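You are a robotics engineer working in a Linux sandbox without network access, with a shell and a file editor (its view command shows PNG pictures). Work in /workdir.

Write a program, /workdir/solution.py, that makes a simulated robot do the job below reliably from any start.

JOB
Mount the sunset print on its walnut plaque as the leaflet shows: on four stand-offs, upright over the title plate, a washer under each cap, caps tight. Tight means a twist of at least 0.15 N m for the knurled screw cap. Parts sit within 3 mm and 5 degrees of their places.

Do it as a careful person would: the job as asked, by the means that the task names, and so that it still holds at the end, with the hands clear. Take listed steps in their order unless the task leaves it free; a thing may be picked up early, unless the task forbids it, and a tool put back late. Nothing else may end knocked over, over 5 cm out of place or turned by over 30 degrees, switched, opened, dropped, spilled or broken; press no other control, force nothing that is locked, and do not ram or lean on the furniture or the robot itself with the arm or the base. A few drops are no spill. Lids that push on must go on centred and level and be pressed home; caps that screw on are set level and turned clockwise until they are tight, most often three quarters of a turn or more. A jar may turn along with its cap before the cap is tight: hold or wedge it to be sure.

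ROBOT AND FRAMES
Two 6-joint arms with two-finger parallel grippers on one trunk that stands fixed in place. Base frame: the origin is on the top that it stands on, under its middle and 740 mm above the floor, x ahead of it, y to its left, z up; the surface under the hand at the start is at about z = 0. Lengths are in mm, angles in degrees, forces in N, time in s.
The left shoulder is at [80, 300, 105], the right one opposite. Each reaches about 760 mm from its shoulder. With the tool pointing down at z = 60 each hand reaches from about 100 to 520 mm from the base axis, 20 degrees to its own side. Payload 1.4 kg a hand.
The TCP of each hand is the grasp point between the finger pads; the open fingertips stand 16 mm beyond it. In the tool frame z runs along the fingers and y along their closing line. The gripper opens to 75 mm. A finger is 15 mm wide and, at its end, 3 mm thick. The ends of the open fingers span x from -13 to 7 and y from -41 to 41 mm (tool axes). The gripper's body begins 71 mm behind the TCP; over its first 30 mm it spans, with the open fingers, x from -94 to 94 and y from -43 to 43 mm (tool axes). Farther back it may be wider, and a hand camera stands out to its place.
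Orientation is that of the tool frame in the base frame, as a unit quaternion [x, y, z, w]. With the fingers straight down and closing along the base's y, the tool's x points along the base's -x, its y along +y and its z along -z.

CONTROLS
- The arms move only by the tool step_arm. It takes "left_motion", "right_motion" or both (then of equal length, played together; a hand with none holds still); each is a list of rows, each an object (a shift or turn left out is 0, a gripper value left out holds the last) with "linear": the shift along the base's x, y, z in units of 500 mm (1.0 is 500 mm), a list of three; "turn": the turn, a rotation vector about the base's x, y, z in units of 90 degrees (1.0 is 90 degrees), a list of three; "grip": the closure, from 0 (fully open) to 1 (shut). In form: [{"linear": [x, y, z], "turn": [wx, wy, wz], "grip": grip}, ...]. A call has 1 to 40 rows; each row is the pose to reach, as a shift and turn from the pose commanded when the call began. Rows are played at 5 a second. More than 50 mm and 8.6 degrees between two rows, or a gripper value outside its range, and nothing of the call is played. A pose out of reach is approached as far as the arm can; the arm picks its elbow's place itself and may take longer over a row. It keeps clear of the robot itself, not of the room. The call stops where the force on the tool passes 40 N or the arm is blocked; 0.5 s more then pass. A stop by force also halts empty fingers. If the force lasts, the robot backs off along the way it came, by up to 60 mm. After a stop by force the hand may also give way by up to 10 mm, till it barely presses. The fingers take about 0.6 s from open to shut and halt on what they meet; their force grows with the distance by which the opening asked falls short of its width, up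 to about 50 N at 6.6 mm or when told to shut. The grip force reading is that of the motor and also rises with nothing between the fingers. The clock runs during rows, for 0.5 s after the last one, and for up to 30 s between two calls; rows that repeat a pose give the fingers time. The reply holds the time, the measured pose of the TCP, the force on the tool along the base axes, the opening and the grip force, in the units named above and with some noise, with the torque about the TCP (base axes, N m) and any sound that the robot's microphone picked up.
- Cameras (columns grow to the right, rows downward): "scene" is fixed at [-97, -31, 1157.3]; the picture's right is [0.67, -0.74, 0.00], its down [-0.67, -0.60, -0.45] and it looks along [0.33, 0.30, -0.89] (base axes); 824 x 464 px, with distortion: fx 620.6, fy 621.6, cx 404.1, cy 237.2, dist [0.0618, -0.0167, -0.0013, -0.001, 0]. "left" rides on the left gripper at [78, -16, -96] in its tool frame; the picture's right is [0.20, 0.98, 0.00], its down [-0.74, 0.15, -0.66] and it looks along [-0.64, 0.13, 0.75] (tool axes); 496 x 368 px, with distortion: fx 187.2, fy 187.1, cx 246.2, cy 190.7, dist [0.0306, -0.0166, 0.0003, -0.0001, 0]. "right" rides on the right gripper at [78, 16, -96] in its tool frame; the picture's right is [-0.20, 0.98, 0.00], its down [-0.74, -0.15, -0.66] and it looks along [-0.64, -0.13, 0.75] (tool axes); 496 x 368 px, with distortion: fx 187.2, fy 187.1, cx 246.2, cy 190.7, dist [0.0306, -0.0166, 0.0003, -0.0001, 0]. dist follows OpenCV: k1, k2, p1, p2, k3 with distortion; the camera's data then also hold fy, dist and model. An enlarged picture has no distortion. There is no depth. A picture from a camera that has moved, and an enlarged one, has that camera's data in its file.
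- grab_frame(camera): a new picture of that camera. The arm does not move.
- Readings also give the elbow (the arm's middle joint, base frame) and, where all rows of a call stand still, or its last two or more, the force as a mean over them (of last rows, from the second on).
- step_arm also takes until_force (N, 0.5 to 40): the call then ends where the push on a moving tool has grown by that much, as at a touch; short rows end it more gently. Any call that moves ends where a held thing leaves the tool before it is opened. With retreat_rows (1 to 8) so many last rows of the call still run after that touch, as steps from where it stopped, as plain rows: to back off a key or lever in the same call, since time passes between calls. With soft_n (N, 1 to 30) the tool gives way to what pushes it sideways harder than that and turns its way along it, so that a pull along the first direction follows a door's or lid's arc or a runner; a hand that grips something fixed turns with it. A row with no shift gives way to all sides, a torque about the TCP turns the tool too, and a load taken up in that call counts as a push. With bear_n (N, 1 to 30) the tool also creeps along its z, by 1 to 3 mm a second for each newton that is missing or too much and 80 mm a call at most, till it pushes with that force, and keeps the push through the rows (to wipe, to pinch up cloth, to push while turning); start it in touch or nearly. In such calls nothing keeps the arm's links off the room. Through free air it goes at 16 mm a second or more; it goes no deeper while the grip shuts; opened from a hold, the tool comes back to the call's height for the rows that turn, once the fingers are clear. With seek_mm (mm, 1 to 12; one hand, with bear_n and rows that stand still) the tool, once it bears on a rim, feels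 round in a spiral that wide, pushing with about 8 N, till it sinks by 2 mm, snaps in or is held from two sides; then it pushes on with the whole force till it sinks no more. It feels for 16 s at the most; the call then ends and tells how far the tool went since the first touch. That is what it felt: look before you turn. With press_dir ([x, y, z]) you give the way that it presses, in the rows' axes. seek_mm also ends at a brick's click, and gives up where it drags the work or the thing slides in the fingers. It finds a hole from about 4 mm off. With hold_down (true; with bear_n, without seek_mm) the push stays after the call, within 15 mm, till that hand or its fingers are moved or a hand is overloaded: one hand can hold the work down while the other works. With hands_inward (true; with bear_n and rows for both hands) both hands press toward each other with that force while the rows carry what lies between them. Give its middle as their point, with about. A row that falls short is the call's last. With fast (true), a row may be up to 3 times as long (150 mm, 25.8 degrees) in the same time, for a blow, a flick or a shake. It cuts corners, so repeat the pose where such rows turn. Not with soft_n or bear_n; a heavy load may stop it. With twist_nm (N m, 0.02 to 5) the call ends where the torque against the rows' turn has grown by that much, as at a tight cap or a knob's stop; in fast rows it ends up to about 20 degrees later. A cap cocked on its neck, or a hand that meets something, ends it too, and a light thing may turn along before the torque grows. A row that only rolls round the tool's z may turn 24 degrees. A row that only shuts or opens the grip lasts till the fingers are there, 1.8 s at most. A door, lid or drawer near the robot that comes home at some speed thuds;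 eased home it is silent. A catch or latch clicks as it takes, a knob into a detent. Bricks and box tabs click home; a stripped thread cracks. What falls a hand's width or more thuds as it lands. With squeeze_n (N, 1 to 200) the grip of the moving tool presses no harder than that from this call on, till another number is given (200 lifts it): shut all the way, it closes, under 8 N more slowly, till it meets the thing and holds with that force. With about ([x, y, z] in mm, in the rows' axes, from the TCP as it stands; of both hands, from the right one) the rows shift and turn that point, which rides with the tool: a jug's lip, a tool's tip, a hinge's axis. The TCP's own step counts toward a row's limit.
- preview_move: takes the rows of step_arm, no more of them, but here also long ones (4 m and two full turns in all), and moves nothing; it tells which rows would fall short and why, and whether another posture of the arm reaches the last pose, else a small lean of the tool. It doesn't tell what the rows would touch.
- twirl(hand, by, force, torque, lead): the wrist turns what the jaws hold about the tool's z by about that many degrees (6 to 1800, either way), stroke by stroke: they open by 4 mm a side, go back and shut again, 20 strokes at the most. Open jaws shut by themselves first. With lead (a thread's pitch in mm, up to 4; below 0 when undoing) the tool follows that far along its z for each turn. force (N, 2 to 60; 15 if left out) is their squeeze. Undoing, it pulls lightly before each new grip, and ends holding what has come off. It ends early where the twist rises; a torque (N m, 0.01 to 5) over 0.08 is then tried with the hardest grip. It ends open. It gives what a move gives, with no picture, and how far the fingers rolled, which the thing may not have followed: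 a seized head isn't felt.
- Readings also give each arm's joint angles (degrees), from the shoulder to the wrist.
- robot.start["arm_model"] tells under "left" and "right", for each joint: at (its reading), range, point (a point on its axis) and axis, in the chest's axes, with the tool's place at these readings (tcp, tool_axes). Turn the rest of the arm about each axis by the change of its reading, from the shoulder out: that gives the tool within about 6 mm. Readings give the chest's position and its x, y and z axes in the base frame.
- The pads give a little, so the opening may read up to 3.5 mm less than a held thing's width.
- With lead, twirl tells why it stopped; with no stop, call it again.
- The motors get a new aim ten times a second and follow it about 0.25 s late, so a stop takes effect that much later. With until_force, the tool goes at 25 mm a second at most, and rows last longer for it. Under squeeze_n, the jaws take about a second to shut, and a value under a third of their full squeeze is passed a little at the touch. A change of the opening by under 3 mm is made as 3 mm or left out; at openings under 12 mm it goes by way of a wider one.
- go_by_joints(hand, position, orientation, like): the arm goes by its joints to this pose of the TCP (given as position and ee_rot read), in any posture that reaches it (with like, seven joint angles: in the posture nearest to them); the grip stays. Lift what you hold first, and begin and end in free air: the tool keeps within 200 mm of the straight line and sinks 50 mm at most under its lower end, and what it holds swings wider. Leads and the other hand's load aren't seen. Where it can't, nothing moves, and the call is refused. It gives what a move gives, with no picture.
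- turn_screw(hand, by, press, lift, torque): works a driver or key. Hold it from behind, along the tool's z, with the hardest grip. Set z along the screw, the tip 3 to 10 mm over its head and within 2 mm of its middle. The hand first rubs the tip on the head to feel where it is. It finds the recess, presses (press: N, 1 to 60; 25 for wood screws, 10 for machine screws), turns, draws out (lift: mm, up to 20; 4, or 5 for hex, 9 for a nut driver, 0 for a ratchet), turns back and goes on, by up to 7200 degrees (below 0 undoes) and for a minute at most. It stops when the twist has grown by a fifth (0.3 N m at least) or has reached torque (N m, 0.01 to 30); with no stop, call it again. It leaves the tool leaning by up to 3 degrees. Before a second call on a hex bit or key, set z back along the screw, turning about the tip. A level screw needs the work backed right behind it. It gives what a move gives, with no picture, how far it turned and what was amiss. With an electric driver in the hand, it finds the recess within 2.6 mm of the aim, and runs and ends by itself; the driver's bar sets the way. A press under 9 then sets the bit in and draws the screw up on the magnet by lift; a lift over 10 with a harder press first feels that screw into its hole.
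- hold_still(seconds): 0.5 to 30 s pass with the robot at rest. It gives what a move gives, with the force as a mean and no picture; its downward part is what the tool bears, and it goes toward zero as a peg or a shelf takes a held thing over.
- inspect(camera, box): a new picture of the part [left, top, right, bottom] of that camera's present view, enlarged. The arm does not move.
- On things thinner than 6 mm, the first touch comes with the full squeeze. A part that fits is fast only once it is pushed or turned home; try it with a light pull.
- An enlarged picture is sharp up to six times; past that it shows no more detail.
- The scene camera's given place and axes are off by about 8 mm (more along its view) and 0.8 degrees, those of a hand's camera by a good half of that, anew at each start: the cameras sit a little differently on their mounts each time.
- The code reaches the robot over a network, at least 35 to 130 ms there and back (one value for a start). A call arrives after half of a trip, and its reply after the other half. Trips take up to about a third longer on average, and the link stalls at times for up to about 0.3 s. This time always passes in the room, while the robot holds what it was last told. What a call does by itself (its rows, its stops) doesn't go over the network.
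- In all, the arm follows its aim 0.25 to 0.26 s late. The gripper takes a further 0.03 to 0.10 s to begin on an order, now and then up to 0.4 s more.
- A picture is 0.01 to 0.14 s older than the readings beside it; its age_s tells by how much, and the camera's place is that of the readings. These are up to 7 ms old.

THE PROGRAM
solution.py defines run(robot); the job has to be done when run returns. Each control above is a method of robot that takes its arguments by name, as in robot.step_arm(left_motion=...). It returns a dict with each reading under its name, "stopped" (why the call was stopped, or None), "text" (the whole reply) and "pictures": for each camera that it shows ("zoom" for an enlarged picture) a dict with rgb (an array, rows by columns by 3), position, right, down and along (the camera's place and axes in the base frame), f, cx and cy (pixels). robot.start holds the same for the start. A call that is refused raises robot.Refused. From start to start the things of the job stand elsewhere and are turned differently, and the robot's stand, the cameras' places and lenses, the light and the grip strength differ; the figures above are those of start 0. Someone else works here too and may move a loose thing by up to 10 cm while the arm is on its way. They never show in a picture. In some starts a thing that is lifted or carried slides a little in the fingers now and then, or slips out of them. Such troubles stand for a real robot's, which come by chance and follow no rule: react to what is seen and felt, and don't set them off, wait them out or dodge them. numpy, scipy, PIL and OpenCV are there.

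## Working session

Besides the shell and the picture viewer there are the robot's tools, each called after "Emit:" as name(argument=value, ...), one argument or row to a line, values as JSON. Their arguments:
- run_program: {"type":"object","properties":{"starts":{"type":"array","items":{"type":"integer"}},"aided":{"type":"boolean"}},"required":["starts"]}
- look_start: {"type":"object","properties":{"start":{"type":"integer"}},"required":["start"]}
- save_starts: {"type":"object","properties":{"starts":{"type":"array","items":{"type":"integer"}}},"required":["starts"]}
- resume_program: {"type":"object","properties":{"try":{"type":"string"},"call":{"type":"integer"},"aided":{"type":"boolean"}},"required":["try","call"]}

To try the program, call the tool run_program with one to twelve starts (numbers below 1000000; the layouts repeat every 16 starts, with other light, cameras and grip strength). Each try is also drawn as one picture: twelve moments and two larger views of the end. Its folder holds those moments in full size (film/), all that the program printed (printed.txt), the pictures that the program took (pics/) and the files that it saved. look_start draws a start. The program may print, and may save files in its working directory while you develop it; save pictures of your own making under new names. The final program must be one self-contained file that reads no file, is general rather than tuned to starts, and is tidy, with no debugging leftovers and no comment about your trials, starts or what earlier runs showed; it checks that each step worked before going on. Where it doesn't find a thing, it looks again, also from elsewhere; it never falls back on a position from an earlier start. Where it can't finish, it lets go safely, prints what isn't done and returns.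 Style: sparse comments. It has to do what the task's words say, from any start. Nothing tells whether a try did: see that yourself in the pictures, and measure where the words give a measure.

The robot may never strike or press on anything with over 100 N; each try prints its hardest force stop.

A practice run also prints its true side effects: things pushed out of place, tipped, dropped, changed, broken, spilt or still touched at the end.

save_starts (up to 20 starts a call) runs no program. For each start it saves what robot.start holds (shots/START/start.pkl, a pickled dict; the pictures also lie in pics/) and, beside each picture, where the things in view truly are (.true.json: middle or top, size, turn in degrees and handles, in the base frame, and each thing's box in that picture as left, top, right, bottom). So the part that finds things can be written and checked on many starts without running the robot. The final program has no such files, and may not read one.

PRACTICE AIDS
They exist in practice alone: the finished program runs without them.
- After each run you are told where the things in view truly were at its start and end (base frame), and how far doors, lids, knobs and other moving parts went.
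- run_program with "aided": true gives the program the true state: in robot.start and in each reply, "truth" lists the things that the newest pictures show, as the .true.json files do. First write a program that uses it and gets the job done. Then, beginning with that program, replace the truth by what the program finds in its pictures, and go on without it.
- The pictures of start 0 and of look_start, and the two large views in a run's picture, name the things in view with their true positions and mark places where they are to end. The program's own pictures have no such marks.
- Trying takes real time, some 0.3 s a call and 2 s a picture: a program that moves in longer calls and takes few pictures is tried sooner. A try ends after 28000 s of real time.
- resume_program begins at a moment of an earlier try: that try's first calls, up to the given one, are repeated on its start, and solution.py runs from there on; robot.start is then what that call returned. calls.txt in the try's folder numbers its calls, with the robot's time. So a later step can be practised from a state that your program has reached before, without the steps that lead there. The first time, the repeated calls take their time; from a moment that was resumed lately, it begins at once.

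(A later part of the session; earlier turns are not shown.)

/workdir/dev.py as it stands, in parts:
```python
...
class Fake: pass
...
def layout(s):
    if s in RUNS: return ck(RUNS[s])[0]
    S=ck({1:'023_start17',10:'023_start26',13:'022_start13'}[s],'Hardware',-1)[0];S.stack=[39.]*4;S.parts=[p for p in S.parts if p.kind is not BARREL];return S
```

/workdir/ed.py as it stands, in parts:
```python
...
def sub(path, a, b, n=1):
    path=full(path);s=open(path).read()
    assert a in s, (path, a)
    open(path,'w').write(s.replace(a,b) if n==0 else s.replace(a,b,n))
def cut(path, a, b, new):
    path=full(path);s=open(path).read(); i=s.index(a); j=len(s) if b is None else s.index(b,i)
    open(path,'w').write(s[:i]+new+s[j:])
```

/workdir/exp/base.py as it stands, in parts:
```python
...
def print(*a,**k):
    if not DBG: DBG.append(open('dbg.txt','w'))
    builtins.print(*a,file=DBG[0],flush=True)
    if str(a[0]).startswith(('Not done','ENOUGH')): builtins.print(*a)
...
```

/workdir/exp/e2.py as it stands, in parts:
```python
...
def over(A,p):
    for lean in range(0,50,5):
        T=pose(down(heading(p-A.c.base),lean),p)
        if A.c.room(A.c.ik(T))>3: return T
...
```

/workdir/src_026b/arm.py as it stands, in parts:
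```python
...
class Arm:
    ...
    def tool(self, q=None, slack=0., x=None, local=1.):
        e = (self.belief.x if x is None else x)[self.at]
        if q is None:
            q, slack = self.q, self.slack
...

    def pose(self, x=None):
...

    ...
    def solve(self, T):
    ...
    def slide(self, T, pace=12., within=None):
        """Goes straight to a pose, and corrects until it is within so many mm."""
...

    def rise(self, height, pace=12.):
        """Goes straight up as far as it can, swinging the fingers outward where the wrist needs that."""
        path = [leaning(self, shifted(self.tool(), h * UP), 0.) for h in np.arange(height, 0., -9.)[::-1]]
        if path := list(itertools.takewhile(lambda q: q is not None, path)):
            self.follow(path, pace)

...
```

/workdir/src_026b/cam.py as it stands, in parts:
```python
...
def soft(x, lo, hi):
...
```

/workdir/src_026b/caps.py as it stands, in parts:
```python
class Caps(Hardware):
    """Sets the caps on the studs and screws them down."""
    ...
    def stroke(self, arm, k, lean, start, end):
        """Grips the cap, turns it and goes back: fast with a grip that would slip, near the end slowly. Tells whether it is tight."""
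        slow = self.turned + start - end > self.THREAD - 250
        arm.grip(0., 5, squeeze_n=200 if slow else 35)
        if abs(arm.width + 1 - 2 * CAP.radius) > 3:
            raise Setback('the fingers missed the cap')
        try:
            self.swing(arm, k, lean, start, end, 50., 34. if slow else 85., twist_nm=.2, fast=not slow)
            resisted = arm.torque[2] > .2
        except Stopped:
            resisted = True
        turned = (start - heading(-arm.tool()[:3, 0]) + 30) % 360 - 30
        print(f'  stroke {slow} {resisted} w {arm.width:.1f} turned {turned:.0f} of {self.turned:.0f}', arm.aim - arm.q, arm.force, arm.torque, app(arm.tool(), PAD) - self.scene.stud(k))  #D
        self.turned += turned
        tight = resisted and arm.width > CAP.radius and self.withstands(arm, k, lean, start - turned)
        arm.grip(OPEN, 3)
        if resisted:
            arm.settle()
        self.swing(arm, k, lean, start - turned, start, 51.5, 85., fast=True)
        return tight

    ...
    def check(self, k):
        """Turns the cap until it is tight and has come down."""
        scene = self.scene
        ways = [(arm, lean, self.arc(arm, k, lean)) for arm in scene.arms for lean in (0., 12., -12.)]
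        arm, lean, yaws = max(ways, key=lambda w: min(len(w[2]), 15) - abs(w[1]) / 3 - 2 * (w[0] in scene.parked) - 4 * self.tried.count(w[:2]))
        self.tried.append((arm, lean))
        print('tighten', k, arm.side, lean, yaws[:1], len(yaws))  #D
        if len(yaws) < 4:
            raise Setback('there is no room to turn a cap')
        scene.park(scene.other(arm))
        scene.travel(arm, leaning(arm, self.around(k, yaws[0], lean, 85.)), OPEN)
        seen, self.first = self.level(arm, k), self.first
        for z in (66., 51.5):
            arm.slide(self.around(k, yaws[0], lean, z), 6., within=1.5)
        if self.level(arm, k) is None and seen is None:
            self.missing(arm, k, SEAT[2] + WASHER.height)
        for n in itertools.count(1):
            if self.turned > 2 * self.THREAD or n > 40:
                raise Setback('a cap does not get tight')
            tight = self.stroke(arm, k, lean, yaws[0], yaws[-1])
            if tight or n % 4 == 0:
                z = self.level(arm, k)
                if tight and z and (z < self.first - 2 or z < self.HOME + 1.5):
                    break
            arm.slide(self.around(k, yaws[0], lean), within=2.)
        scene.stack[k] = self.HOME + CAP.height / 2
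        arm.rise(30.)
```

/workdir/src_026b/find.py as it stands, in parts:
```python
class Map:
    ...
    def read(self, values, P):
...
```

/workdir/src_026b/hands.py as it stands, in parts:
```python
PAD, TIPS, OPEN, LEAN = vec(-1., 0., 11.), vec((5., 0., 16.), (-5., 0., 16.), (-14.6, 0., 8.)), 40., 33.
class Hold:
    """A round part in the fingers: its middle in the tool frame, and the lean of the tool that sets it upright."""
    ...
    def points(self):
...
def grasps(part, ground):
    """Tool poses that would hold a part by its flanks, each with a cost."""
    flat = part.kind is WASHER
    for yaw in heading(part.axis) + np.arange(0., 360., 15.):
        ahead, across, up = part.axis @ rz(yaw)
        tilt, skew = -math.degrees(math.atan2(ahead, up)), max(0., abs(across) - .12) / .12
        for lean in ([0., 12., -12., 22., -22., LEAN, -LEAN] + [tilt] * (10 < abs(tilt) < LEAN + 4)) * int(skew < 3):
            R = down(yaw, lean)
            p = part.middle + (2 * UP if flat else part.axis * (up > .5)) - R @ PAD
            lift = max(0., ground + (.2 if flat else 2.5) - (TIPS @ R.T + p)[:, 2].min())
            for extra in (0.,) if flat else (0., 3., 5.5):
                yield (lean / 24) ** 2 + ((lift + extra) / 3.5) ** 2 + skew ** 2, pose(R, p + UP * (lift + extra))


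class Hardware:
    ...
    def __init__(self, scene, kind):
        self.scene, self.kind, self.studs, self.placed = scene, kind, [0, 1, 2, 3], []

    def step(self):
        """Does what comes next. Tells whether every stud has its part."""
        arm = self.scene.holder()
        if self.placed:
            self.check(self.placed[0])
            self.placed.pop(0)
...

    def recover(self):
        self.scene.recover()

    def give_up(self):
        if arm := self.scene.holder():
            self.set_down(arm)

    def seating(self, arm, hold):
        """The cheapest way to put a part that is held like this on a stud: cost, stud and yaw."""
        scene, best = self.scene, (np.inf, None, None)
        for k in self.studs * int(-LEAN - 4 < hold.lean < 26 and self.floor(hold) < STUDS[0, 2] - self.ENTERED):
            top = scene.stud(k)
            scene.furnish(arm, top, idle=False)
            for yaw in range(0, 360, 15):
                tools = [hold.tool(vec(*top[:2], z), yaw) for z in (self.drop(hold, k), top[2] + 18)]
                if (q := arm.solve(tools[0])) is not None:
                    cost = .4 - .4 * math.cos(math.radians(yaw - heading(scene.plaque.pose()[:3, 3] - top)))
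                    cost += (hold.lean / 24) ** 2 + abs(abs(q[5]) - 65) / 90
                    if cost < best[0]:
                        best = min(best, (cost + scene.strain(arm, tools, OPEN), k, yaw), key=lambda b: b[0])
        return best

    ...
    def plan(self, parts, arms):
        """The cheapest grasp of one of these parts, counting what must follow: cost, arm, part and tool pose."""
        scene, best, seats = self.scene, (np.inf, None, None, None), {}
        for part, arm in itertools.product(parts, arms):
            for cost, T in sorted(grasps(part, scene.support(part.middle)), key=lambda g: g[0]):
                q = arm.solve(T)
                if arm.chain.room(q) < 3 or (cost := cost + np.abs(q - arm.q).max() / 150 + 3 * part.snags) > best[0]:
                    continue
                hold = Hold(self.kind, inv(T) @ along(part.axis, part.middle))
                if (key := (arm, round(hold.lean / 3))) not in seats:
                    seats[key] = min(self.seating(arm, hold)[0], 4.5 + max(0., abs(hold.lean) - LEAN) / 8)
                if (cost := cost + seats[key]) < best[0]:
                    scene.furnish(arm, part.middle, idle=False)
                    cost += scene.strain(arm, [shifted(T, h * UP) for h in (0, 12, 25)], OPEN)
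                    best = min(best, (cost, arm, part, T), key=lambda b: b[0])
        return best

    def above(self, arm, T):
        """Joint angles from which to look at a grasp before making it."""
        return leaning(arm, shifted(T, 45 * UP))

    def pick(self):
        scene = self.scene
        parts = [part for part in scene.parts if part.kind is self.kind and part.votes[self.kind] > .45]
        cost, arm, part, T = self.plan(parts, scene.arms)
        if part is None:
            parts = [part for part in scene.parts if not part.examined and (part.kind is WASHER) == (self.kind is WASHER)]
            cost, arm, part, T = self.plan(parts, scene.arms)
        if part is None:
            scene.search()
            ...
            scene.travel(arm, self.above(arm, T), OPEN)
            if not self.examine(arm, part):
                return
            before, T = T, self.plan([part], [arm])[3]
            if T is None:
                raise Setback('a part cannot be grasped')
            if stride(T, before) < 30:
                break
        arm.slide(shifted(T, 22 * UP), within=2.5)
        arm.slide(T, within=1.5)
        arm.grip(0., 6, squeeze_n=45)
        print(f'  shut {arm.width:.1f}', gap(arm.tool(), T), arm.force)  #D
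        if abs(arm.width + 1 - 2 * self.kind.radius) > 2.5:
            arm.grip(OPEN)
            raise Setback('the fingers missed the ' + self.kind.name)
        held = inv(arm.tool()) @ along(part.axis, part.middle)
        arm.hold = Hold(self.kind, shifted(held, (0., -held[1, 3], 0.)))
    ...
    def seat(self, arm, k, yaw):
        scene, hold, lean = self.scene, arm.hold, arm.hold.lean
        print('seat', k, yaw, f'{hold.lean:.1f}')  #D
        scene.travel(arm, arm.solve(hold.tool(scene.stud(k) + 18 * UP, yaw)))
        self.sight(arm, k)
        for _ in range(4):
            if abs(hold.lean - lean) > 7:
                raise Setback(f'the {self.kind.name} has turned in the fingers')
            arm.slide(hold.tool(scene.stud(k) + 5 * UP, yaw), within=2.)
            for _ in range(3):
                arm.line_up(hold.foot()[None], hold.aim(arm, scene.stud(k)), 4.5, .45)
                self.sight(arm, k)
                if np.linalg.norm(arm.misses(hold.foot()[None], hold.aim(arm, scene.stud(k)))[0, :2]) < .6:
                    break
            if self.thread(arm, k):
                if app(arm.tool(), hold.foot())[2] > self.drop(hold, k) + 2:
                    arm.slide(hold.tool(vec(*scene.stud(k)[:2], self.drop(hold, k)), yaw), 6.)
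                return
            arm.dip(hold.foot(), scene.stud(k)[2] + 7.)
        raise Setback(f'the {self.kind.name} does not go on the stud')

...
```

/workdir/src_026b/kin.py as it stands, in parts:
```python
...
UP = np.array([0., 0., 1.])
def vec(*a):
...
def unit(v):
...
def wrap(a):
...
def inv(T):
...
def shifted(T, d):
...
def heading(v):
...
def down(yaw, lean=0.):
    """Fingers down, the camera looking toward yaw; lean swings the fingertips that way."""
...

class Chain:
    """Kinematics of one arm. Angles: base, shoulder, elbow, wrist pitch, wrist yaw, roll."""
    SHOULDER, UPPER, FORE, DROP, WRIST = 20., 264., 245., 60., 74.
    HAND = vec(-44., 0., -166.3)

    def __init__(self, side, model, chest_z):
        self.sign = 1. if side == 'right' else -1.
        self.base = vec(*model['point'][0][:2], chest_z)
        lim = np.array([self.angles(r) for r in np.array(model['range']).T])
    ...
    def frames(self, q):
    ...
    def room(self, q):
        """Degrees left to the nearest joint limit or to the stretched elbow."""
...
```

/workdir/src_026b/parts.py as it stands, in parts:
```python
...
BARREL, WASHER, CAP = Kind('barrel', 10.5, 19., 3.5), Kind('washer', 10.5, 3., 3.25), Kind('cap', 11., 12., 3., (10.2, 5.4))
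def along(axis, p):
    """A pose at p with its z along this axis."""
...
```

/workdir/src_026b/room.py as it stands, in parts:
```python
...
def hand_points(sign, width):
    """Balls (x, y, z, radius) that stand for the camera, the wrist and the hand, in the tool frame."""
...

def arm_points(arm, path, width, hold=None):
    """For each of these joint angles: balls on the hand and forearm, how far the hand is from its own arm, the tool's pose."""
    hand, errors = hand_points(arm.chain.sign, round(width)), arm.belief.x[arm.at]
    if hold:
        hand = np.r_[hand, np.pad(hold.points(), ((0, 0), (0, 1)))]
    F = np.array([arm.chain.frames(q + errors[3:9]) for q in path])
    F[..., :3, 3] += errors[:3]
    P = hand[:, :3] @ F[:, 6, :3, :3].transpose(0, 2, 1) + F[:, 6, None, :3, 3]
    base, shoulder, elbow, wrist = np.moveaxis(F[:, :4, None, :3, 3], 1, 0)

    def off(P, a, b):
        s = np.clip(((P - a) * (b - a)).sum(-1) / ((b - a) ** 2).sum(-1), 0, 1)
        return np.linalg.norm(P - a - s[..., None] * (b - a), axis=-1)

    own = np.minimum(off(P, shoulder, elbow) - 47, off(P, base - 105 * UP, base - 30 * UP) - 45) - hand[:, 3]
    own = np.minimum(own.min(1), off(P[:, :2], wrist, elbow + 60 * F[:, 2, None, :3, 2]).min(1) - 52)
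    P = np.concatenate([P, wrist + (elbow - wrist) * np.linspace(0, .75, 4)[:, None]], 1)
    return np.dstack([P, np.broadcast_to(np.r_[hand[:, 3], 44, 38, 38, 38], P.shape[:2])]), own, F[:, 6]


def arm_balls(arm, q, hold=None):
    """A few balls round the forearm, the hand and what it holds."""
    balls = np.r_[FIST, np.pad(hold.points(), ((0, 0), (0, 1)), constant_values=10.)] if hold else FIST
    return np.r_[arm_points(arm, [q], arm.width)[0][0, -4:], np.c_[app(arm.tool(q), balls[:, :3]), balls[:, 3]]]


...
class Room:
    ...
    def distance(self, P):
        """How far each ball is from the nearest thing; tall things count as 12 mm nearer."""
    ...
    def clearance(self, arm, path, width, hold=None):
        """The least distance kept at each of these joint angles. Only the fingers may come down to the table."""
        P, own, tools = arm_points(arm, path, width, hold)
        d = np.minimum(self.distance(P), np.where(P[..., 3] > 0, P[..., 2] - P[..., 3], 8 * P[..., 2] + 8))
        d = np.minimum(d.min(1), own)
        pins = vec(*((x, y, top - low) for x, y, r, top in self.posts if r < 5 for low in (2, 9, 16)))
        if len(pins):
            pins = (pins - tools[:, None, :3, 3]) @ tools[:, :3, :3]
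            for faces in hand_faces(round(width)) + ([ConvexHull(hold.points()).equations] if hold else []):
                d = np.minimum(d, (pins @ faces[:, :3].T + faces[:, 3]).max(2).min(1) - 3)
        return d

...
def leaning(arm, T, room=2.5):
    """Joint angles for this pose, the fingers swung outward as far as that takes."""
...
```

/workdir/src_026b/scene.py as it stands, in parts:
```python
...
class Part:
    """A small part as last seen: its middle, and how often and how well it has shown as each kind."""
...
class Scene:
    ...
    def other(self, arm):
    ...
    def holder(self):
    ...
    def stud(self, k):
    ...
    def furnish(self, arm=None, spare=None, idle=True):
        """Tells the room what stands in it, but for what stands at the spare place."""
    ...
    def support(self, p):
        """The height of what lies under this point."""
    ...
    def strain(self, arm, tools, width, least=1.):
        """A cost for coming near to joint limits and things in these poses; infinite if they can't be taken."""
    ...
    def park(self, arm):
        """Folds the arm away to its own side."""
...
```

View /workdir/start0/pics/000_scene.png

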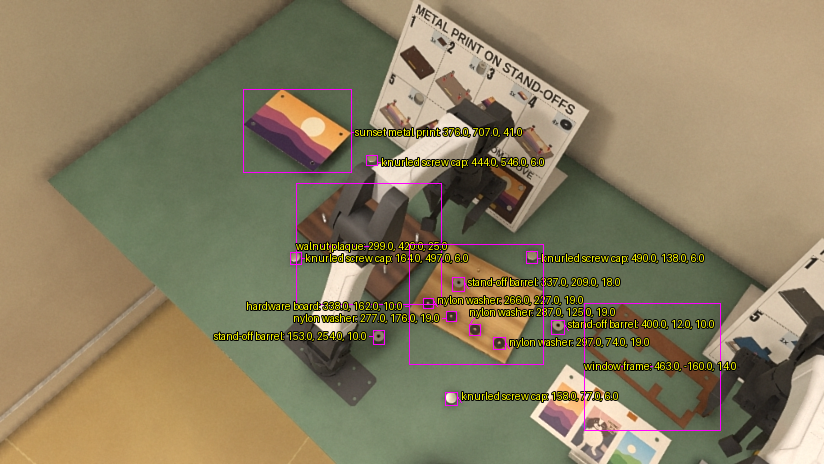

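```bash
cd /workdir && cat ed.py && grep -n "arm_points\|leaning(" src/*.py | grep -v "^src/room.py" && python3 - <<'E'
from ed import *
sub('room', '''def arm_points(arm, path, width, hold=None):
    """For each of these joint angles: balls on the hand and forearm, how far the hand is from its own arm, the tool's pose."""
    hand, errors = hand_points(arm.chain.sign, round(width)), arm.belief.x[arm.at]
    if hold:
        hand = np.r_[hand, np.pad(hold.points(), ((0, 0), (0, 1)))]
    F = np.array([arm.chain.frames(q + errors[3:9]) for q in path])
    F[..., :3, 3] += errors[:3]
    P = hand[:, :3] @ F[:, 6, :3, :3].transpose(0, 2, 1) + F[:, 6, None, :3, 3]
    base, shoulder, elbow, wrist = np.moveaxis(F[:, :4, None, :3, 3], 1, 0)

    def off(P, a, b):
        s = np.clip(((P - a) * (b - a)).sum(-1) / ((b - a) ** 2).sum(-1), 0, 1)
        return np.linalg.norm(P - a - s[..., None] * (b - a), axis=-1)

    own = np.minimum(off(P, shoulder, elbow) - 47, off(P, base - 105 * UP, base - 30 * UP) - 45) - hand[:, 3]
    own = np.minimum(own.min(1), off(P[:, :2], wrist, elbow + 60 * F[:, 2, None, :3, 2]).min(1) - 52)
    P = np.concatenate([P, wrist + (elbow - wrist) * np.linspace(0, .75, 4)[:, None]], 1)
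    return np.dstack([P, np.broadcast_to(np.r_[hand[:, 3], 44, 38, 38, 38], P.shape[:2])]), own, F[:, 6]
''', '''def carried(F, points):
    return points[:, :3] @ F[:, 6, :3, :3].transpose(0, 2, 1) + F[:, 6, None, :3, 3]


def own_gap(arm, path, width):
    """How far the hand keeps from its own arm: truly, and as the robot judges it, which goes by the readings."""
    def off(P, a, b):
        s = np.clip(((P - a) * (b - a)).sum(-1) / ((b - a) ** 2).sum(-1), 0, 1)
        return np.linalg.norm(P - a - s[..., None] * (b - a), axis=-1)

    hand, gaps = hand_points(arm.chain.sign, round(width)), []
    for errors, margin in ((arm.belief.x[arm.at][3:9], 0.), (0., 8.)):
        F = np.array([arm.chain.frames(q + errors) for q in path])
        P, (base, shoulder, elbow, wrist) = carried(F, hand), np.moveaxis(F[:, :4, None, :3, 3], 1, 0)
        d = np.minimum(off(P, shoulder, elbow) - 47 - margin, off(P, base - 105 * UP, base - 30 * UP) - 45) - hand[:, 3]
        gaps += [d.min(1), off(P[:, :2], wrist, elbow + 60 * F[:, 2, None, :3, 2]).min(1) - 52]
    return np.min(gaps, 0)


def arm_points(arm, path, width, hold=None):
    """For each of these joint angles: balls on the hand and forearm, and the tool's pose."""
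    hand, errors = hand_points(arm.chain.sign, round(width)), arm.belief.x[arm.at]
    if hold:
        hand = np.r_[hand, np.pad(hold.points(), ((0, 0), (0, 1)))]
    F = np.array([arm.chain.frames(q + errors[3:9]) for q in path])
    F[..., :3, 3] += errors[:3]
    elbow, wrist = np.moveaxis(F[:, 2:4, None, :3, 3], 1, 0)
    P = np.concatenate([carried(F, hand), wrist + (elbow - wrist) * np.linspace(0, .75, 4)[:, None]], 1)
    return np.dstack([P, np.broadcast_to(np.r_[hand[:, 3], 44, 38, 38, 38], P.shape[:2])]), F[:, 6]
''')
E
```

```text
def full(p): return p if p.endswith('.py') else f'/workdir/src/{p}.py'
def sub(path, a, b, n=1):
    path=full(path);s=open(path).read()
    assert a in s, (path, a)
    open(path,'w').write(s.replace(a,b) if n==0 else s.replace(a,b,n))
def cut(path, a, b, new):
    path=full(path);s=open(path).read(); i=s.index(a); j=len(s) if b is None else s.index(b,i)
    open(path,'w').write(s[:i]+new+s[j:])
src/arm.py:226:        path = [leaning(self, shifted(self.tool(), h * UP), 0.) for h in np.arange(height, 0., -9.)[::-1]]
src/caps.py:88:        scene.travel(arm, leaning(arm, self.around(k, yaws[0], lean, 85.)), OPEN)
src/hands.py:143:        return leaning(arm, shifted(T, 45 * UP))
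src/scene.py:167:                goal = leaning(arm, pose(down(bearing - 90 * away, -25), rz(bearing) @ vec(reach, 0, 40) + arm.chain.base))
src/sheet.py:267:        self.scene.travel(arm, leaning(arm, T), width)
```

```bash
cd /workdir && python3 - <<'E'
from ed import *
cut('room','def own_gap(','def arm_balls(','''def hand_balls(arm, width, hold=None):
    hand = hand_points(arm.chain.sign, round(width))
    return np.r_[hand, np.pad(hold.points(), ((0, 0), (0, 1)))] if hold else hand


def own_gap(arm, path, width, hold=None):
    """How far the hand keeps from its own arm: truly, and as the robot judges it, which goes by the readings."""
    def off(P, a, b):
        s = np.clip(((P - a) * (b - a)).sum(-1) / ((b - a) ** 2).sum(-1), 0, 1)
        return np.linalg.norm(P - a - s[..., None] * (b - a), axis=-1)

    gaps = []
    for hand, errors, margin in ((hand_balls(arm, width, hold), arm.belief.x[arm.at][3:9], 0.), (hand_balls(arm, width), 0., 8.)):
        F = np.array([arm.chain.frames(q + errors) for q in path])
        P, (base, shoulder, elbow, wrist) = carried(F, hand), np.moveaxis(F[:, :4, None, :3, 3], 1, 0)
        d = np.minimum(off(P, shoulder, elbow) - 47 - margin, off(P, base - 105 * UP, base - 30 * UP) - 45) - hand[:, 3]
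        gaps += [d.min(1), off(P[:, :2], wrist, elbow + 60 * F[:, 2, None, :3, 2]).min(1) - 52]
    return np.min(gaps, 0)


def arm_points(arm, path, width, hold=None):
    """For each of these joint angles: balls on the hand and forearm, and the tool's pose."""
    hand, errors = hand_balls(arm, width, hold), arm.belief.x[arm.at]
    F = np.array([arm.chain.frames(q + errors[3:9]) for q in path])
    F[..., :3, 3] += errors[:3]
    elbow, wrist = np.moveaxis(F[:, 2:4, None, :3, 3], 1, 0)
    P = np.concatenate([carried(F, hand), wrist + (elbow - wrist) * np.linspace(0, .75, 4)[:, None]], 1)
    return np.dstack([P, np.broadcast_to(np.r_[hand[:, 3], 44, 38, 38, 38], P.shape[:2])]), F[:, 6]


''')
sub('room','P, own, tools = arm_points(arm, path, width, hold)','P, tools = arm_points(arm, path, width, hold)')
sub('room','d = np.minimum(d.min(1), own)','d = np.minimum(d.min(1), own_gap(arm, path, width, hold))')
sub('arm','''        if path := list(itertools.takewhile(lambda q: q is not None, path)):
''','''        least = min(0., own_gap(self, [self.q], self.width)[0] - 1)
        if path := list(itertools.takewhile(lambda q: q is not None and own_gap(self, [q], self.width)[0] > least, path)):
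''')
E
cat > t12.py <<'E'
exec(open('dev.py').read())
cases={14:(136,253),3:(167,267),5:(163,257),0:(153,254),10:(136,249),11:(122,217),6:(144,316),15:(157,-189),4:(122,-417)}
for L,p in cases.items():
    S=layout(L);S.stray=None
    S.robot=Fake()
    for off in (-6,0,6):
        kind=CAP;S.stack=[43.]*4;S.mounted=True;S.things=[S.plaque,S.board]
        S.parts=[q for q in S.parts if math.dist(q.middle[:2],p)>20 and q.kind is CAP];part=Part(vec(*p,6.));part.votes={kind:9.};S.parts.append(part)
        for a in S.arms:
            if off==-6: a.j4=S.belief.x[a.at[6]]
            S.belief.x[a.at[6]]=off
        H=Caps(S);t=time.time()
        out=[]
        for a in S.arms:
            c,arm,_,T=H.plan([part],[a])
            if T is None: out.append(f'{a.side} -');continue
            q=arm.solve(T);ab=H.above(arm,T)
            S.furnish(arm,idle=False)
            out.append(f'{a.side} {c:.1f} yaw {heading(-T[:3,0]):.0f} q {q.round()} gap {own_gap(arm,[q],OPEN)[0]:.0f} above '+('None' if ab is None else f'{arm.tool(ab)[2,3]-T[2,3]:.0f} {S.room.clearance(arm,[ab],OPEN)[0]:.0f}'))
        print(L,p,off,round(S.left.j4,1),' | '.join(out),f'{time.time()-t:.1f}s')
E
python3 t12.py
```

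```text
14 (136, 253) -6 2.6 left - | right - 0.8s
14 (136, 253) 0 2.6 left - | right - 0.9s
14 (136, 253) 6 2.6 left 5.6 yaw 15 q [ -4.   5. 141.  59.  -8. -16.] gap 4 above 45 1 | right - 0.7s
3 (167, 267) -6 -2.6 left 1.1 yaw 30 q [  1. -10. 142.  64.  -4. -30.] gap 8 above 45 6 | right 8.6 yaw 75 q [80. 51. 59. 43. -2.  6.] gap 123 above 45 4 0.1s
3 (167, 267) 0 -2.6 left 0.5 yaw 30 q [ -5. -23. 147.  55.   2. -36.] gap 15 above 45 13 | right 8.6 yaw 75 q [80. 51. 59. 37. -2.  6.] gap 123 above 45 4 0.1s
3 (167, 267) 6 -2.6 left 0.5 yaw 15 q [ -9. -21. 146.  48.   2. -25.] gap 9 above 45 20 | right 8.6 yaw 75 q [80. 51. 59. 31. -2.  6.] gap 123 above 45 4 0.1s
5 (163, 257) -6 -4.3 left 1.3 yaw 15 q [-11. -19. 146.  60.  -1. -28.] gap 7 above 45 6 | right 8.2 yaw 120 q [ 75.  56.  49.  57.  23. -39.] gap 131 above 45 6 0.2s
5 (163, 257) 0 -4.3 left 0.6 yaw -105 q [-37. -27. 150.  57.  -1.  66.] gap 9 above 45 9 | right 8.2 yaw 120 q [ 75.  56.  49.  51.  23. -39.] gap 131 above 45 6 0.1s
5 (163, 257) 6 -4.3 left 0.5 yaw -75 q [-32. -22. 147.  49.  -1.  41.] gap 10 above 45 20 | right 8.2 yaw 120 q [ 75.  56.  49.  45.  23. -39.] gap 131 above 45 6 0.1s
0 (153, 254) -6 -0.1 left 4.8 yaw 15 q [ -7.  -1. 139.  69.  -7. -19.] gap 5 above 45 -3 | right 9.2 yaw 135 q [ 77.  59.  40.  68.  29. -55.] gap 137 above 45 11 0.7s
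0 (153, 254) 0 -0.1 left 1.4 yaw 15 q [-10. -13. 144.  60.  -4. -23.] gap 7 above 45 11 | right 9.2 yaw 135 q [ 77.  59.  40.  62.  29. -55.] gap 137 above 45 11 0.2s
0 (153, 254) 6 -0.1 left 0.9 yaw 15 q [-16. -26. 149.  51.   1. -30.] gap 10 above 45 10 | right 9.2 yaw 135 q [ 77.  59.  40.  56.  29. -55.] gap 137 above 45 11 0.2s
10 (136, 249) -6 0.9 left - | right 8.0 yaw -30 q [69. 64. 41. 74. 34. 99.] gap 88 above 45 9 0.9s
10 (136, 249) 0 0.9 left 4.6 yaw 15 q [ -8.  -6. 143.  63. -10. -17.] gap 1 above 45 1 | right 8.0 yaw -30 q [69. 64. 41. 68. 34. 99.] gap 88 above 45 9 0.6s
10 (136, 249) 6 0.9 left 2.8 yaw 15 q [ -8.  -6. 143.  57. -10. -17.] gap 6 above 45 7 | right 8.0 yaw -30 q [69. 64. 41. 62. 34. 99.] gap 88 above 45 9 0.4s
11 (122, 217) -6 4.1 left - | right 8.0 yaw -30 q [69. 54. 62. 65. 31. 99.] gap 90 above 45 13 0.9s
11 (122, 217) 0 4.1 left 2.6 yaw -15 q [-38.  -4. 141.  64.  -8. -19.] gap 6 above 45 7 | right 8.0 yaw -30 q [69. 54. 62. 59. 31. 99.] gap 90 above 45 13 0.4s
11 (122, 217) 6 4.1 left 1.3 yaw -15 q [-41. -16. 145.  56.  -5. -23.] gap 9 above 45 8 | right 8.0 yaw -30 q [69. 54. 62. 53. 31. 99.] gap 90 above 45 13 0.3s
6 (144, 316) -6 -3.0 left 5.3 yaw 60 q [ 40.   9. 137.  70. -12. -19.] gap 13 above 45 -1 | right - 0.6s
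6 (144, 316) 0 -3.0 left 2.4 yaw 60 q [ 37.  -4. 142.  61.  -9. -23.] gap 16 above 45 9 | right - 0.3s
6 (144, 316) 6 -3.0 left 1.4 yaw 60 q [ 33. -16. 147.  52.  -6. -28.] gap 13 above 45 6 | right - 0.2s
15 (157, -189) -6 1.5 left 2.0 yaw -45 q [-79.  54.  47.  74.   4. -29.] gap 116 above 45 24 | right 0.9 yaw 15 q [ 44. -17. 143.  59.   0.  27.] gap 14 above 45 22 0.2s
15 (157, -189) 0 1.5 left 1.9 yaw -45 q [-79.  54.  47.  68.   4. -29.] gap 120 above 45 26 | right 0.9 yaw 15 q [ 44. -17. 143.  53.   0.  27.] gap 21 above 45 30 0.2s
15 (157, -189) 6 1.5 left 1.8 yaw 15 q [-70.  58.  44.  72. -15. -81.] gap 108 above 45 22 | right 0.8 yaw 30 q [ 47. -15. 142.  46.   0.  15.] gap 9 above 45 19 0.2s
4 (122, -417) -6 -1.8 left - | right 1.0 yaw -105 q [-73. -19. 145.  59.   2.  33.] gap 10 above 45 11 0.1s
4 (122, -417) 0 -1.8 left - | right 0.7 yaw 45 q [-44. -30. 151.  58.   2. -88.] gap 12 above 45 13 0.1s
4 (122, -417) 6 -1.8 left - | right 0.7 yaw 45 q [-44. -30. 151.  52.   2. -88.] gap 17 above 45 16 0.1s
```

```bash
cd /workdir && cat > t13.py <<'E'
exec(open('dev.py').read())
S=layout(14);S.stray=None;p=(136,253)
S.stack=[43.]*4;S.mounted=True;S.things=[S.plaque,S.board]
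S.parts=[q for q in S.parts if math.dist(q.middle[:2],p)>20 and q.kind is CAP];part=Part(vec(*p,6.));part.votes={CAP:9.};S.parts.append(part)
print(S.plaque.pose()[:3,3],heading(S.plaque.pose()[:3,0]),S.board.pose()[:3,3],S.left.chain.lo,S.left.chain.hi)
for off in (-6,0):
  for a in S.arms:
    S.belief.x[a.at[6]]=off
    S.furnish(a,part.middle,idle=False);rows=[]
    for yaw in range(0,360,15):
        for lean in (0,12,-12,22,-22,33,-33,42,-42,50,-50):
            R=down(yaw,lean);P=part.middle+UP-R@PAD;lift=max(0,2.5-(TIPS@R.T+P)[:,2].min());T=pose(R,P+UP*lift)
            q=a.solve(T)
            if a.chain.room(q)<0: continue
            P,_=arm_points(a,[q],OPEN);d=S.room.distance(P)[0];g=own_gap(a,[q],OPEN)[0];c=S.room.clearance(a,[q],OPEN)[0]
            rows.append((min(c,3*a.chain.room(q)),yaw,lean,round(lift,1),q.round(),round(a.chain.room(q)),round(g),round(d.min()),P[0,d.argmin()].round(),round(c)))
    print(off,a.side)
    for r in sorted(rows,key=lambda r:-r[0])[:6]: print('  ',*r[1:])
E
python3 t13.py
```

```text
[305.46 537.04   0.  ] -171.90817171059172 [264.44 254.85   0.  ] [-173.  -88.    2.  -88.  -88. -118.] [148. 118. 175.  88.  88. 118.]
-6 left
   15 -42 2.4 [ -3.  15. 137.  73. -10. -13.] 15 -5 1 [180. 237.   9.   0.] -5
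   30 -42 2.4 [  8.  13. 140.  72. -12. -17.] 16 -6 0 [224. 339.  25.  14.] -6
   15 -33 1.9 [ -4.   5. 141.  71.  -8. -16.] 17 -8 7 [180. 237.  15.   0.] -8
   0 -42 2.4 [-13.  17. 135.  75.  -7.  -9.] 13 -8 2 [210. 232.  18.   0.] -8
   0 -33 1.9 [-14.   7. 139.  72.  -6. -12.] 16 -12 8 [208. 232.  29.   0.] -12
   30 -50 4.0 [  9.  22. 137.  74. -13. -14.] 14 -3 -12 [255. 286.  10.  14.] -12
-6 right
   135 42 3.2 [ 72.  55.  52.  57.  37. -55.] 15 140 15 [116. 229. 130.  14.] 15
   120 42 3.2 [ 73.  47.  69.  39.  29. -38.] 23 132 6 [111. 235. 130.  14.] 6
   90 50 3.3 [78. 35. 95.  7. 10. -8.] 36 123 4 [105. 233. 129.  14.] 4
   105 50 3.3 [ 74.  38.  90.  13.  23. -21.] 34 126 8 [112. 253.  23.   0.] 4
   120 50 3.3 [ 72.  43.  80.  25.  35. -36.] 29 132 12 [191. 126.  20.  16.] 4
   315 -33 1.9 [ 67.  54.  62.  56.  31. 116.] 2 96 7 [182. 245.  15.   0.] 3
0 left
   15 -42 2.4 [ -3.  15. 137.  67. -10. -13.] 21 2 1 [180. 237.   9.   0.] 1
   30 -33 1.9 [  6.   2. 144.  64. -11. -20.] 24 0 7 [183. 249.  15.   0.] 0
   15 -33 1.9 [ -4.   5. 141.  65.  -8. -16.] 23 0 7 [180. 237.  15.   0.] 0
   15 -22 1.6 [ -7.  -9. 146.  63.  -6. -20.] 25 -1 14 [178. 236.  22.   0.] -1
   30 -42 2.4 [  8.  13. 140.  66. -12. -17.] 22 6 0 [224. 339.  25.  14.] -4
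   0 -42 2.4 [-13.  17. 135.  69.  -7.  -9.] 19 -3 2 [210. 232.  18.   0.] -6
0 right
   135 42 3.2 [ 72.  55.  52.  51.  37. -55.] 15 140 15 [116. 229. 130.  14.] 15
   120 42 3.2 [ 73.  47.  69.  33.  29. -38.] 23 132 6 [111. 235. 130.  14.] 6
   90 50 3.3 [78. 35. 95.  1. 10. -8.] 36 123 4 [105. 233. 129.  14.] 4
   105 50 3.3 [ 74.  38.  90.   7.  23. -21.] 34 126 8 [112. 253.  23.   0.] 4
   120 50 3.3 [ 72.  43.  80.  19.  35. -36.] 29 132 12 [191. 126.  20.  16.] 4
   315 -33 1.9 [ 67.  54.  62.  50.  31. 116.] 2 96 7 [182. 245.  15.   0.] 3
```

```bash
cd /workdir && grep -n "snags\|\.rise(\|examined" src/*.py && python3 - <<'E'
from ed import *
sub('arm','''    def rise(self, height, pace=12.):
        """Goes straight up as far as it can, swinging the fingers outward where the wrist needs that."""
        path = [leaning(self, shifted(self.tool(), h * UP), 0.) for h in np.arange(height, 0., -9.)[::-1]]
''','''    def over(self, T, height):
        """The pose so far above this one. Near its own base the hand also has to give way outward."""
        out, ahead = (T[:3, 3] - self.chain.base) * (1, 1, 0), unit(np.cross(T[:3, 1], UP))
        return shifted(T, height * (UP + .7 * ahead * (ahead @ unit(out)) * soft(np.linalg.norm(out), 140., 100.)))

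    def rise(self, height, pace=12.):
        """Goes up as far as it can, swinging the fingers outward where the wrist needs that."""
        path = [leaning(self, self.over(self.tool(), h), 0.) for h in np.arange(height, 0., -9.)[::-1]]
''')
E
grep -n "rise(" -B12 -A3 src/sheet.py | head -150
```

```text
src/caps.py:104:        arm.rise(30.)
src/hands.py:12:        self.taken, self.snags, self.depth, self.weight = self.held(), 0, 0., .35 * (kind is not WASHER)
src/hands.py:79:            arm.hold.snags += 1
src/hands.py:80:            if k is None or arm.hold.snags > 3:
src/hands.py:130:                if arm.chain.room(q) < 3 or (cost := cost + np.abs(q - arm.q).max() / 150 + 3 * part.snags) > best[0]:
src/hands.py:150:            parts = [part for part in scene.parts if not part.examined and (part.kind is WASHER) == (self.kind is WASHER)]
src/hands.py:156:        part.snags += 1
src/hands.py:177:        arm.rise(45.)
src/hands.py:199:        part.votes, part.examined = {best.kind: 9.}, True
src/hands.py:203:        part.snags -= best.kind is not kind
src/hands.py:245:        arm.rise(45.)
src/hands.py:325:            part.votes, part.snags = {self.kind: 1.}, -2
src/scene.py:39:        self.examined, self.snags = False, 0
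src/scene.py:249:            arm.rise(35.)
src/sheet.py:19:        self.cost, self.snags = (angle / 50) ** 2 + (offset / 70) ** 2 + .7 * (flip != arm.chain.sign), 0
src/sheet.py:157:            self.pinch.snags += 1
src/sheet.py:207:        own, snags = np.array([(pinch.cost, pinch.snags) for pinch in self.pinches]).T
src/sheet.py:208:        end = 1.5 * self.efforts(self.on_studs()) + 2 * snags
src/sheet.py:209:        whole = own + 2 * snags + end
src/sheet.py:211:            whole = own + 2 * snags + np.minimum(end, (self.passing + whole).min(1))
src/sheet.py:279:        pinch.snags -= 1
src/sheet.py:284:        pinch.snags += .5
src/sheet.py:291:        pinch.snags += .5
src/sheet.py:339:        taking.snags += 1
src/sheet.py:362:        arm.rise(45., 20.)
src/sheet.py:489:        arm.rise(25.)
350-        self.withdraw()
351-        scene.park(giver)
352-        self.feel(taker)
353-
354-    def withdraw(self):
355-        """Opens the fingers that are round the print's edge and takes them away."""
356-        (arm, width, flat, back), self.retreat = self.retreat, None
357-        arm.hold = None
358-        arm.grip(width, 3)
359-        if flat is not None:
360-            arm.slide(flat, 5., within=2.5)
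361-        arm.slide(back, 8.)
362:        arm.rise(45., 20.)
363-
364-    def carry(self, arm, lie, swing=0.):
365-        """Takes the print over the place where it is to lie, or aside of that by a swing of the arm. Gives its tilt."""
--
477-        self.observe(arm.look(), .5)
478-        short, heights = 0., self.misses()[:, 2]
479-        for n in range(3):
480-            d = push.reach(self.misses())[0]
481-            if self.dropped() or n and (d < .7 or short > 1.5 or np.abs(self.misses()[:, 2] - heights).max() > 5):
482-                break
483-            width = push.opening(sheet.pose(), arm.tool()) + 2 * (max(d, .8) + short)
484-            arm.widen(width)
485-            arm.grip(Push.NARROW, 2)
486-            self.observe(arm.look(), d / 2 + 1.)
487-            short = max(-2., (width - push.opening(sheet.pose(), arm.tool())) / 2)
488-            print(f'  pushed {d:.1f} at {width:.1f} short {short:.1f}', arm.aim - arm.q)  #D
489:        arm.rise(25.)
490-        self.review(2.)
491-
492-    def find(self):
```

```bash
cd /workdir && python3 - <<'E'
from ed import *
sub('arm','''        out, ahead = (T[:3, 3] - self.chain.base) * (1, 1, 0), unit(np.cross(T[:3, 1], UP))
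        return shifted(T, height * (UP + .7 * ahead * (ahead @ unit(out)) * soft(np.linalg.norm(out), 140., 100.)))
''','''        out, across = (T[:3, 3] - self.chain.base) * (1, 1, 0), T[:3, 1]
        way = unit(out) - across * (across @ unit(out))
        return shifted(T, height * (UP + .7 * way * soft(np.linalg.norm(out), 140., 100.)))
''')
sub('hands','[0., 12., -12., 22., -22., LEAN, -LEAN] +','[0., 12., -12., 22., -22., LEAN, -LEAN, 42., -42.] +')
sub('hands','''        self.scene, self.kind, self.studs, self.placed = scene, kind, [0, 1, 2, 3], []

    def step(self):
        """Does what comes next. Tells whether every stud has its part."""
        arm = self.scene.holder()
''','''        self.scene, self.kind, self.studs, self.placed = scene, kind, [0, 1, 2, 3], []
        self.trying, self.failed = [], []

    def step(self):
        """Does what comes next. Tells whether every stud has its part."""
        arm, self.trying = self.scene.holder(), []
''')
sub('hands','''    def recover(self):
        self.scene.recover()
''','''    def recover(self):
        self.failed, self.trying = self.failed + self.trying, []
        self.scene.recover()

    def again(self, arm, p, yaw):
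        """A cost for going back to where something went wrong, most of all in the same way."""
        return sum(1. + 2. * (a is arm and abs(wrap(y - yaw)) < 40) for a, q, y in self.failed if math.dist(q[:2], p[:2]) < 15)
''')
sub('hands','''cost += (hold.lean / 24) ** 2 + abs(abs(q[5]) - 65) / 90''','''cost += (hold.lean / 24) ** 2 + abs(abs(q[5]) - 65) / 90 + self.again(arm, top, yaw) / 2''')
cut('hands','''        scene, best, seats = self.scene, (np.inf, None, None, None), {}''','''    def pick(self):''','''        scene, best, seats = self.scene, (np.inf, None, None, None), {}
        for part, arm in itertools.product(parts, arms):
            in_the_way = any(math.dist(part.middle[:2], scene.stud(k)[:2]) < 15 for k in self.studs)
            for cost, T in sorted(grasps(part, scene.support(part.middle)), key=lambda g: g[0]):
                q = arm.solve(T)
                if arm.chain.room(q) < 3:
                    continue
                cost += np.abs(q - arm.q).max() / 150 + 1.5 * self.again(arm, part.middle, facing(T)) - 6 * in_the_way
                if cost > best[0]:
                    continue
                hold = Hold(self.kind, inv(T) @ along(part.axis, part.middle))
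                if (key := (arm, round(hold.lean / 3))) not in seats:
                    seats[key] = min(self.seating(arm, hold)[0], 4.5 + max(0., abs(hold.lean) - LEAN) / 8)
                if (cost := cost + seats[key]) < best[0]:
                    scene.furnish(arm, part.middle, idle=False)
                    cost += scene.strain(arm, [arm.over(T, h) for h in (0, 12, 25)], OPEN)
                    best = min(best, (cost, arm, part, T), key=lambda b: b[0])
        return best

    def above(self, arm, T):
        """Joint angles from which to look at a grasp before making it."""
        self.scene.furnish(arm)
        goals = [q for h in (45, 35, 25) if (q := leaning(arm, arm.over(T, h))) is not None]
        return max(goals, key=lambda q: min(6., self.scene.room.clearance(arm, [q], OPEN)[0]), default=None)

''')
sub('hands','''        part.snags += 1
        scene.park(scene.other(arm))
        for _ in range(3):
''','''        scene.park(scene.other(arm))
        for _ in range(3):
            self.trying = [(arm, part.middle, facing(T))]
''')
sub('hands','arm.slide(shifted(T, 22 * UP), within=2.5)','arm.slide(arm.over(T, 22), within=2.5)')
sub('hands','''        part.snags -= best.kind is not kind
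''','')
sub('hands','''part.votes, part.snags = {self.kind: 1.}, -2''','''part.votes = {self.kind: 1.}''')
sub('hands','''        print('seat', k, yaw, f'{hold.lean:.1f}')  #D
''','''        print('seat', k, yaw, f'{hold.lean:.1f}')  #D
        self.trying = [(arm, scene.stud(k), yaw)]
''')
sub('scene','self.examined, self.snags = False, 0','self.examined = False')
sub('kin','''class Chain:''','''def facing(T):
    """The yaw of a tool pose whose fingers point down."""
    return heading(np.cross(T[:3, 1], UP))


class Chain:''')
sub('caps','heading(-arm.tool()[:3, 0])','facing(arm.tool())',0)
E
python3 - <<'E'
exec(open('/workdir/dev.py').read())
print([facing(pose(down(y,l))) for y,l in ((30,0),(-100,40),(170,-42))])
E
python3 t12.py
```

```text
[29.999999999999996, -100.0, 170.0]
14 (136, 253) -6 2.6 left - | right 10.5 yaw 135 q [ 72.  55.  52.  57.  37. -55.] gap 140 above 45 15 1.0s
14 (136, 253) 0 2.6 left 13.3 yaw 15 q [ -3.  15. 137.  68. -10. -13.] gap 2 above 45 9 | right 10.5 yaw 135 q [ 72.  55.  52.  51.  37. -55.] gap 140 above 45 15 1.3s
14 (136, 253) 6 2.6 left 3.9 yaw 15 q [ -7.  -9. 146.  57.  -6. -20.] gap 2 above 45 12 | right 10.5 yaw 135 q [ 72.  55.  52.  45.  37. -55.] gap 140 above 45 15 0.7s
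3 (167, 267) -6 -2.6 left 1.1 yaw 30 q [  1. -10. 142.  64.  -4. -30.] gap 8 above 45 19 | right 8.6 yaw 75 q [80. 51. 59. 43. -2.  6.] gap 123 above 45 4 0.2s
3 (167, 267) 0 -2.6 left 0.5 yaw 30 q [ -5. -23. 147.  55.   2. -36.] gap 15 above 45 26 | right 8.6 yaw 75 q [80. 51. 59. 37. -2.  6.] gap 123 above 45 4 0.1s
3 (167, 267) 6 -2.6 left 0.5 yaw 15 q [ -9. -21. 146.  48.   2. -25.] gap 9 above 45 24 | right 8.6 yaw 75 q [80. 51. 59. 31. -2.  6.] gap 123 above 45 4 0.1s
5 (163, 257) -6 -4.3 left 0.8 yaw 15 q [-11. -19. 146.  60.  -1. -28.] gap 7 above 45 21 | right 8.2 yaw 120 q [ 75.  56.  49.  57.  23. -39.] gap 131 above 35 6 0.2s
5 (163, 257) 0 -4.3 left 0.5 yaw -90 q [-35. -24. 149.  56.  -1.  53.] gap 11 above 45 12 | right 8.2 yaw 120 q [ 75.  56.  49.  51.  23. -39.] gap 131 above 35 6 0.2s
5 (163, 257) 6 -4.3 left 0.5 yaw -75 q [-32. -22. 147.  49.  -1.  41.] gap 10 above 45 20 | right 8.2 yaw 120 q [ 75.  56.  49.  45.  23. -39.] gap 131 above 35 6 0.2s
0 (153, 254) -6 -0.1 left 3.1 yaw 15 q [ -7.  -1. 139.  69.  -7. -19.] gap 5 above 45 13 | right 9.2 yaw 135 q [ 77.  59.  40.  68.  29. -55.] gap 137 above 45 11 0.6s
0 (153, 254) 0 -0.1 left 1.4 yaw 15 q [-10. -13. 144.  60.  -4. -23.] gap 7 above 45 19 | right 9.2 yaw 135 q [ 77.  59.  40.  62.  29. -55.] gap 137 above 45 11 0.3s
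0 (153, 254) 6 -0.1 left 0.8 yaw 15 q [-16. -26. 149.  51.   1. -30.] gap 10 above 45 22 | right 9.2 yaw 135 q [ 77.  59.  40.  56.  29. -55.] gap 137 above 45 11 0.2s
10 (136, 249) -6 0.9 left - | right 8.0 yaw -30 q [69. 64. 41. 74. 34. 99.] gap 88 above 25 6 1.3s
10 (136, 249) 0 0.9 left 4.6 yaw 15 q [ -8.  -6. 143.  63. -10. -17.] gap 1 above 45 11 | right 8.0 yaw -30 q [69. 64. 41. 68. 34. 99.] gap 88 above 25 6 0.7s
10 (136, 249) 6 0.9 left 2.8 yaw 15 q [ -8.  -6. 143.  57. -10. -17.] gap 6 above 45 17 | right 8.0 yaw -30 q [69. 64. 41. 62. 34. 99.] gap 88 above 25 6 0.5s
11 (122, 217) -6 4.1 left 5.3 yaw -15 q [-35.   8. 136.  73. -10. -14.] gap 4 above 35 6 | right 8.0 yaw -30 q [69. 54. 62. 65. 31. 99.] gap 90 above 45 13 0.9s
11 (122, 217) 0 4.1 left 2.2 yaw -15 q [-41. -16. 145.  62.  -5. -23.] gap 3 above 45 16 | right 8.0 yaw -30 q [69. 54. 62. 59. 31. 99.] gap 90 above 45 13 0.4s
11 (122, 217) 6 4.1 left 1.3 yaw -15 q [-41. -16. 145.  56.  -5. -23.] gap 9 above 45 22 | right 8.0 yaw -30 q [69. 54. 62. 53. 31. 99.] gap 90 above 45 13 0.3s
6 (144, 316) -6 -3.0 left 4.7 yaw 60 q [ 40.   9. 137.  70. -12. -19.] gap 13 above 45 13 | right - 0.6s
6 (144, 316) 0 -3.0 left 1.5 yaw 60 q [ 33. -16. 147.  58.  -6. -28.] gap 5 above 45 18 | right - 0.2s
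6 (144, 316) 6 -3.0 left 1.2 yaw 60 q [ 33. -16. 147.  52.  -6. -28.] gap 13 above 45 25 | right - 0.2s
15 (157, -189) -6 1.5 left 2.0 yaw -45 q [-79.  54.  47.  74.   4. -29.] gap 116 above 45 24 | right 0.9 yaw 15 q [ 44. -17. 143.  59.   0.  27.] gap 14 above 45 22 0.2s
15 (157, -189) 0 1.5 left 1.9 yaw -45 q [-79.  54.  47.  68.   4. -29.] gap 120 above 25 18 | right 0.9 yaw 15 q [ 44. -17. 143.  53.   0.  27.] gap 21 above 45 30 0.2s
15 (157, -189) 6 1.5 left 1.8 yaw 15 q [-70.  58.  44.  72. -15. -81.] gap 108 above 25 16 | right 0.8 yaw 30 q [ 47. -15. 142.  46.   0.  15.] gap 9 above 45 19 0.2s
4 (122, -417) -6 -1.8 left - | right 1.0 yaw -105 q [-73. -19. 145.  59.   2.  33.] gap 10 above 45 15 0.1s
4 (122, -417) 0 -1.8 left - | right 0.7 yaw 45 q [-44. -30. 151.  58.   2. -88.] gap 12 above 45 13 0.1s
4 (122, -417) 6 -1.8 left - | right 0.7 yaw 45 q [-44. -30. 151.  52.   2. -88.] gap 17 above 45 16 0.1s
```

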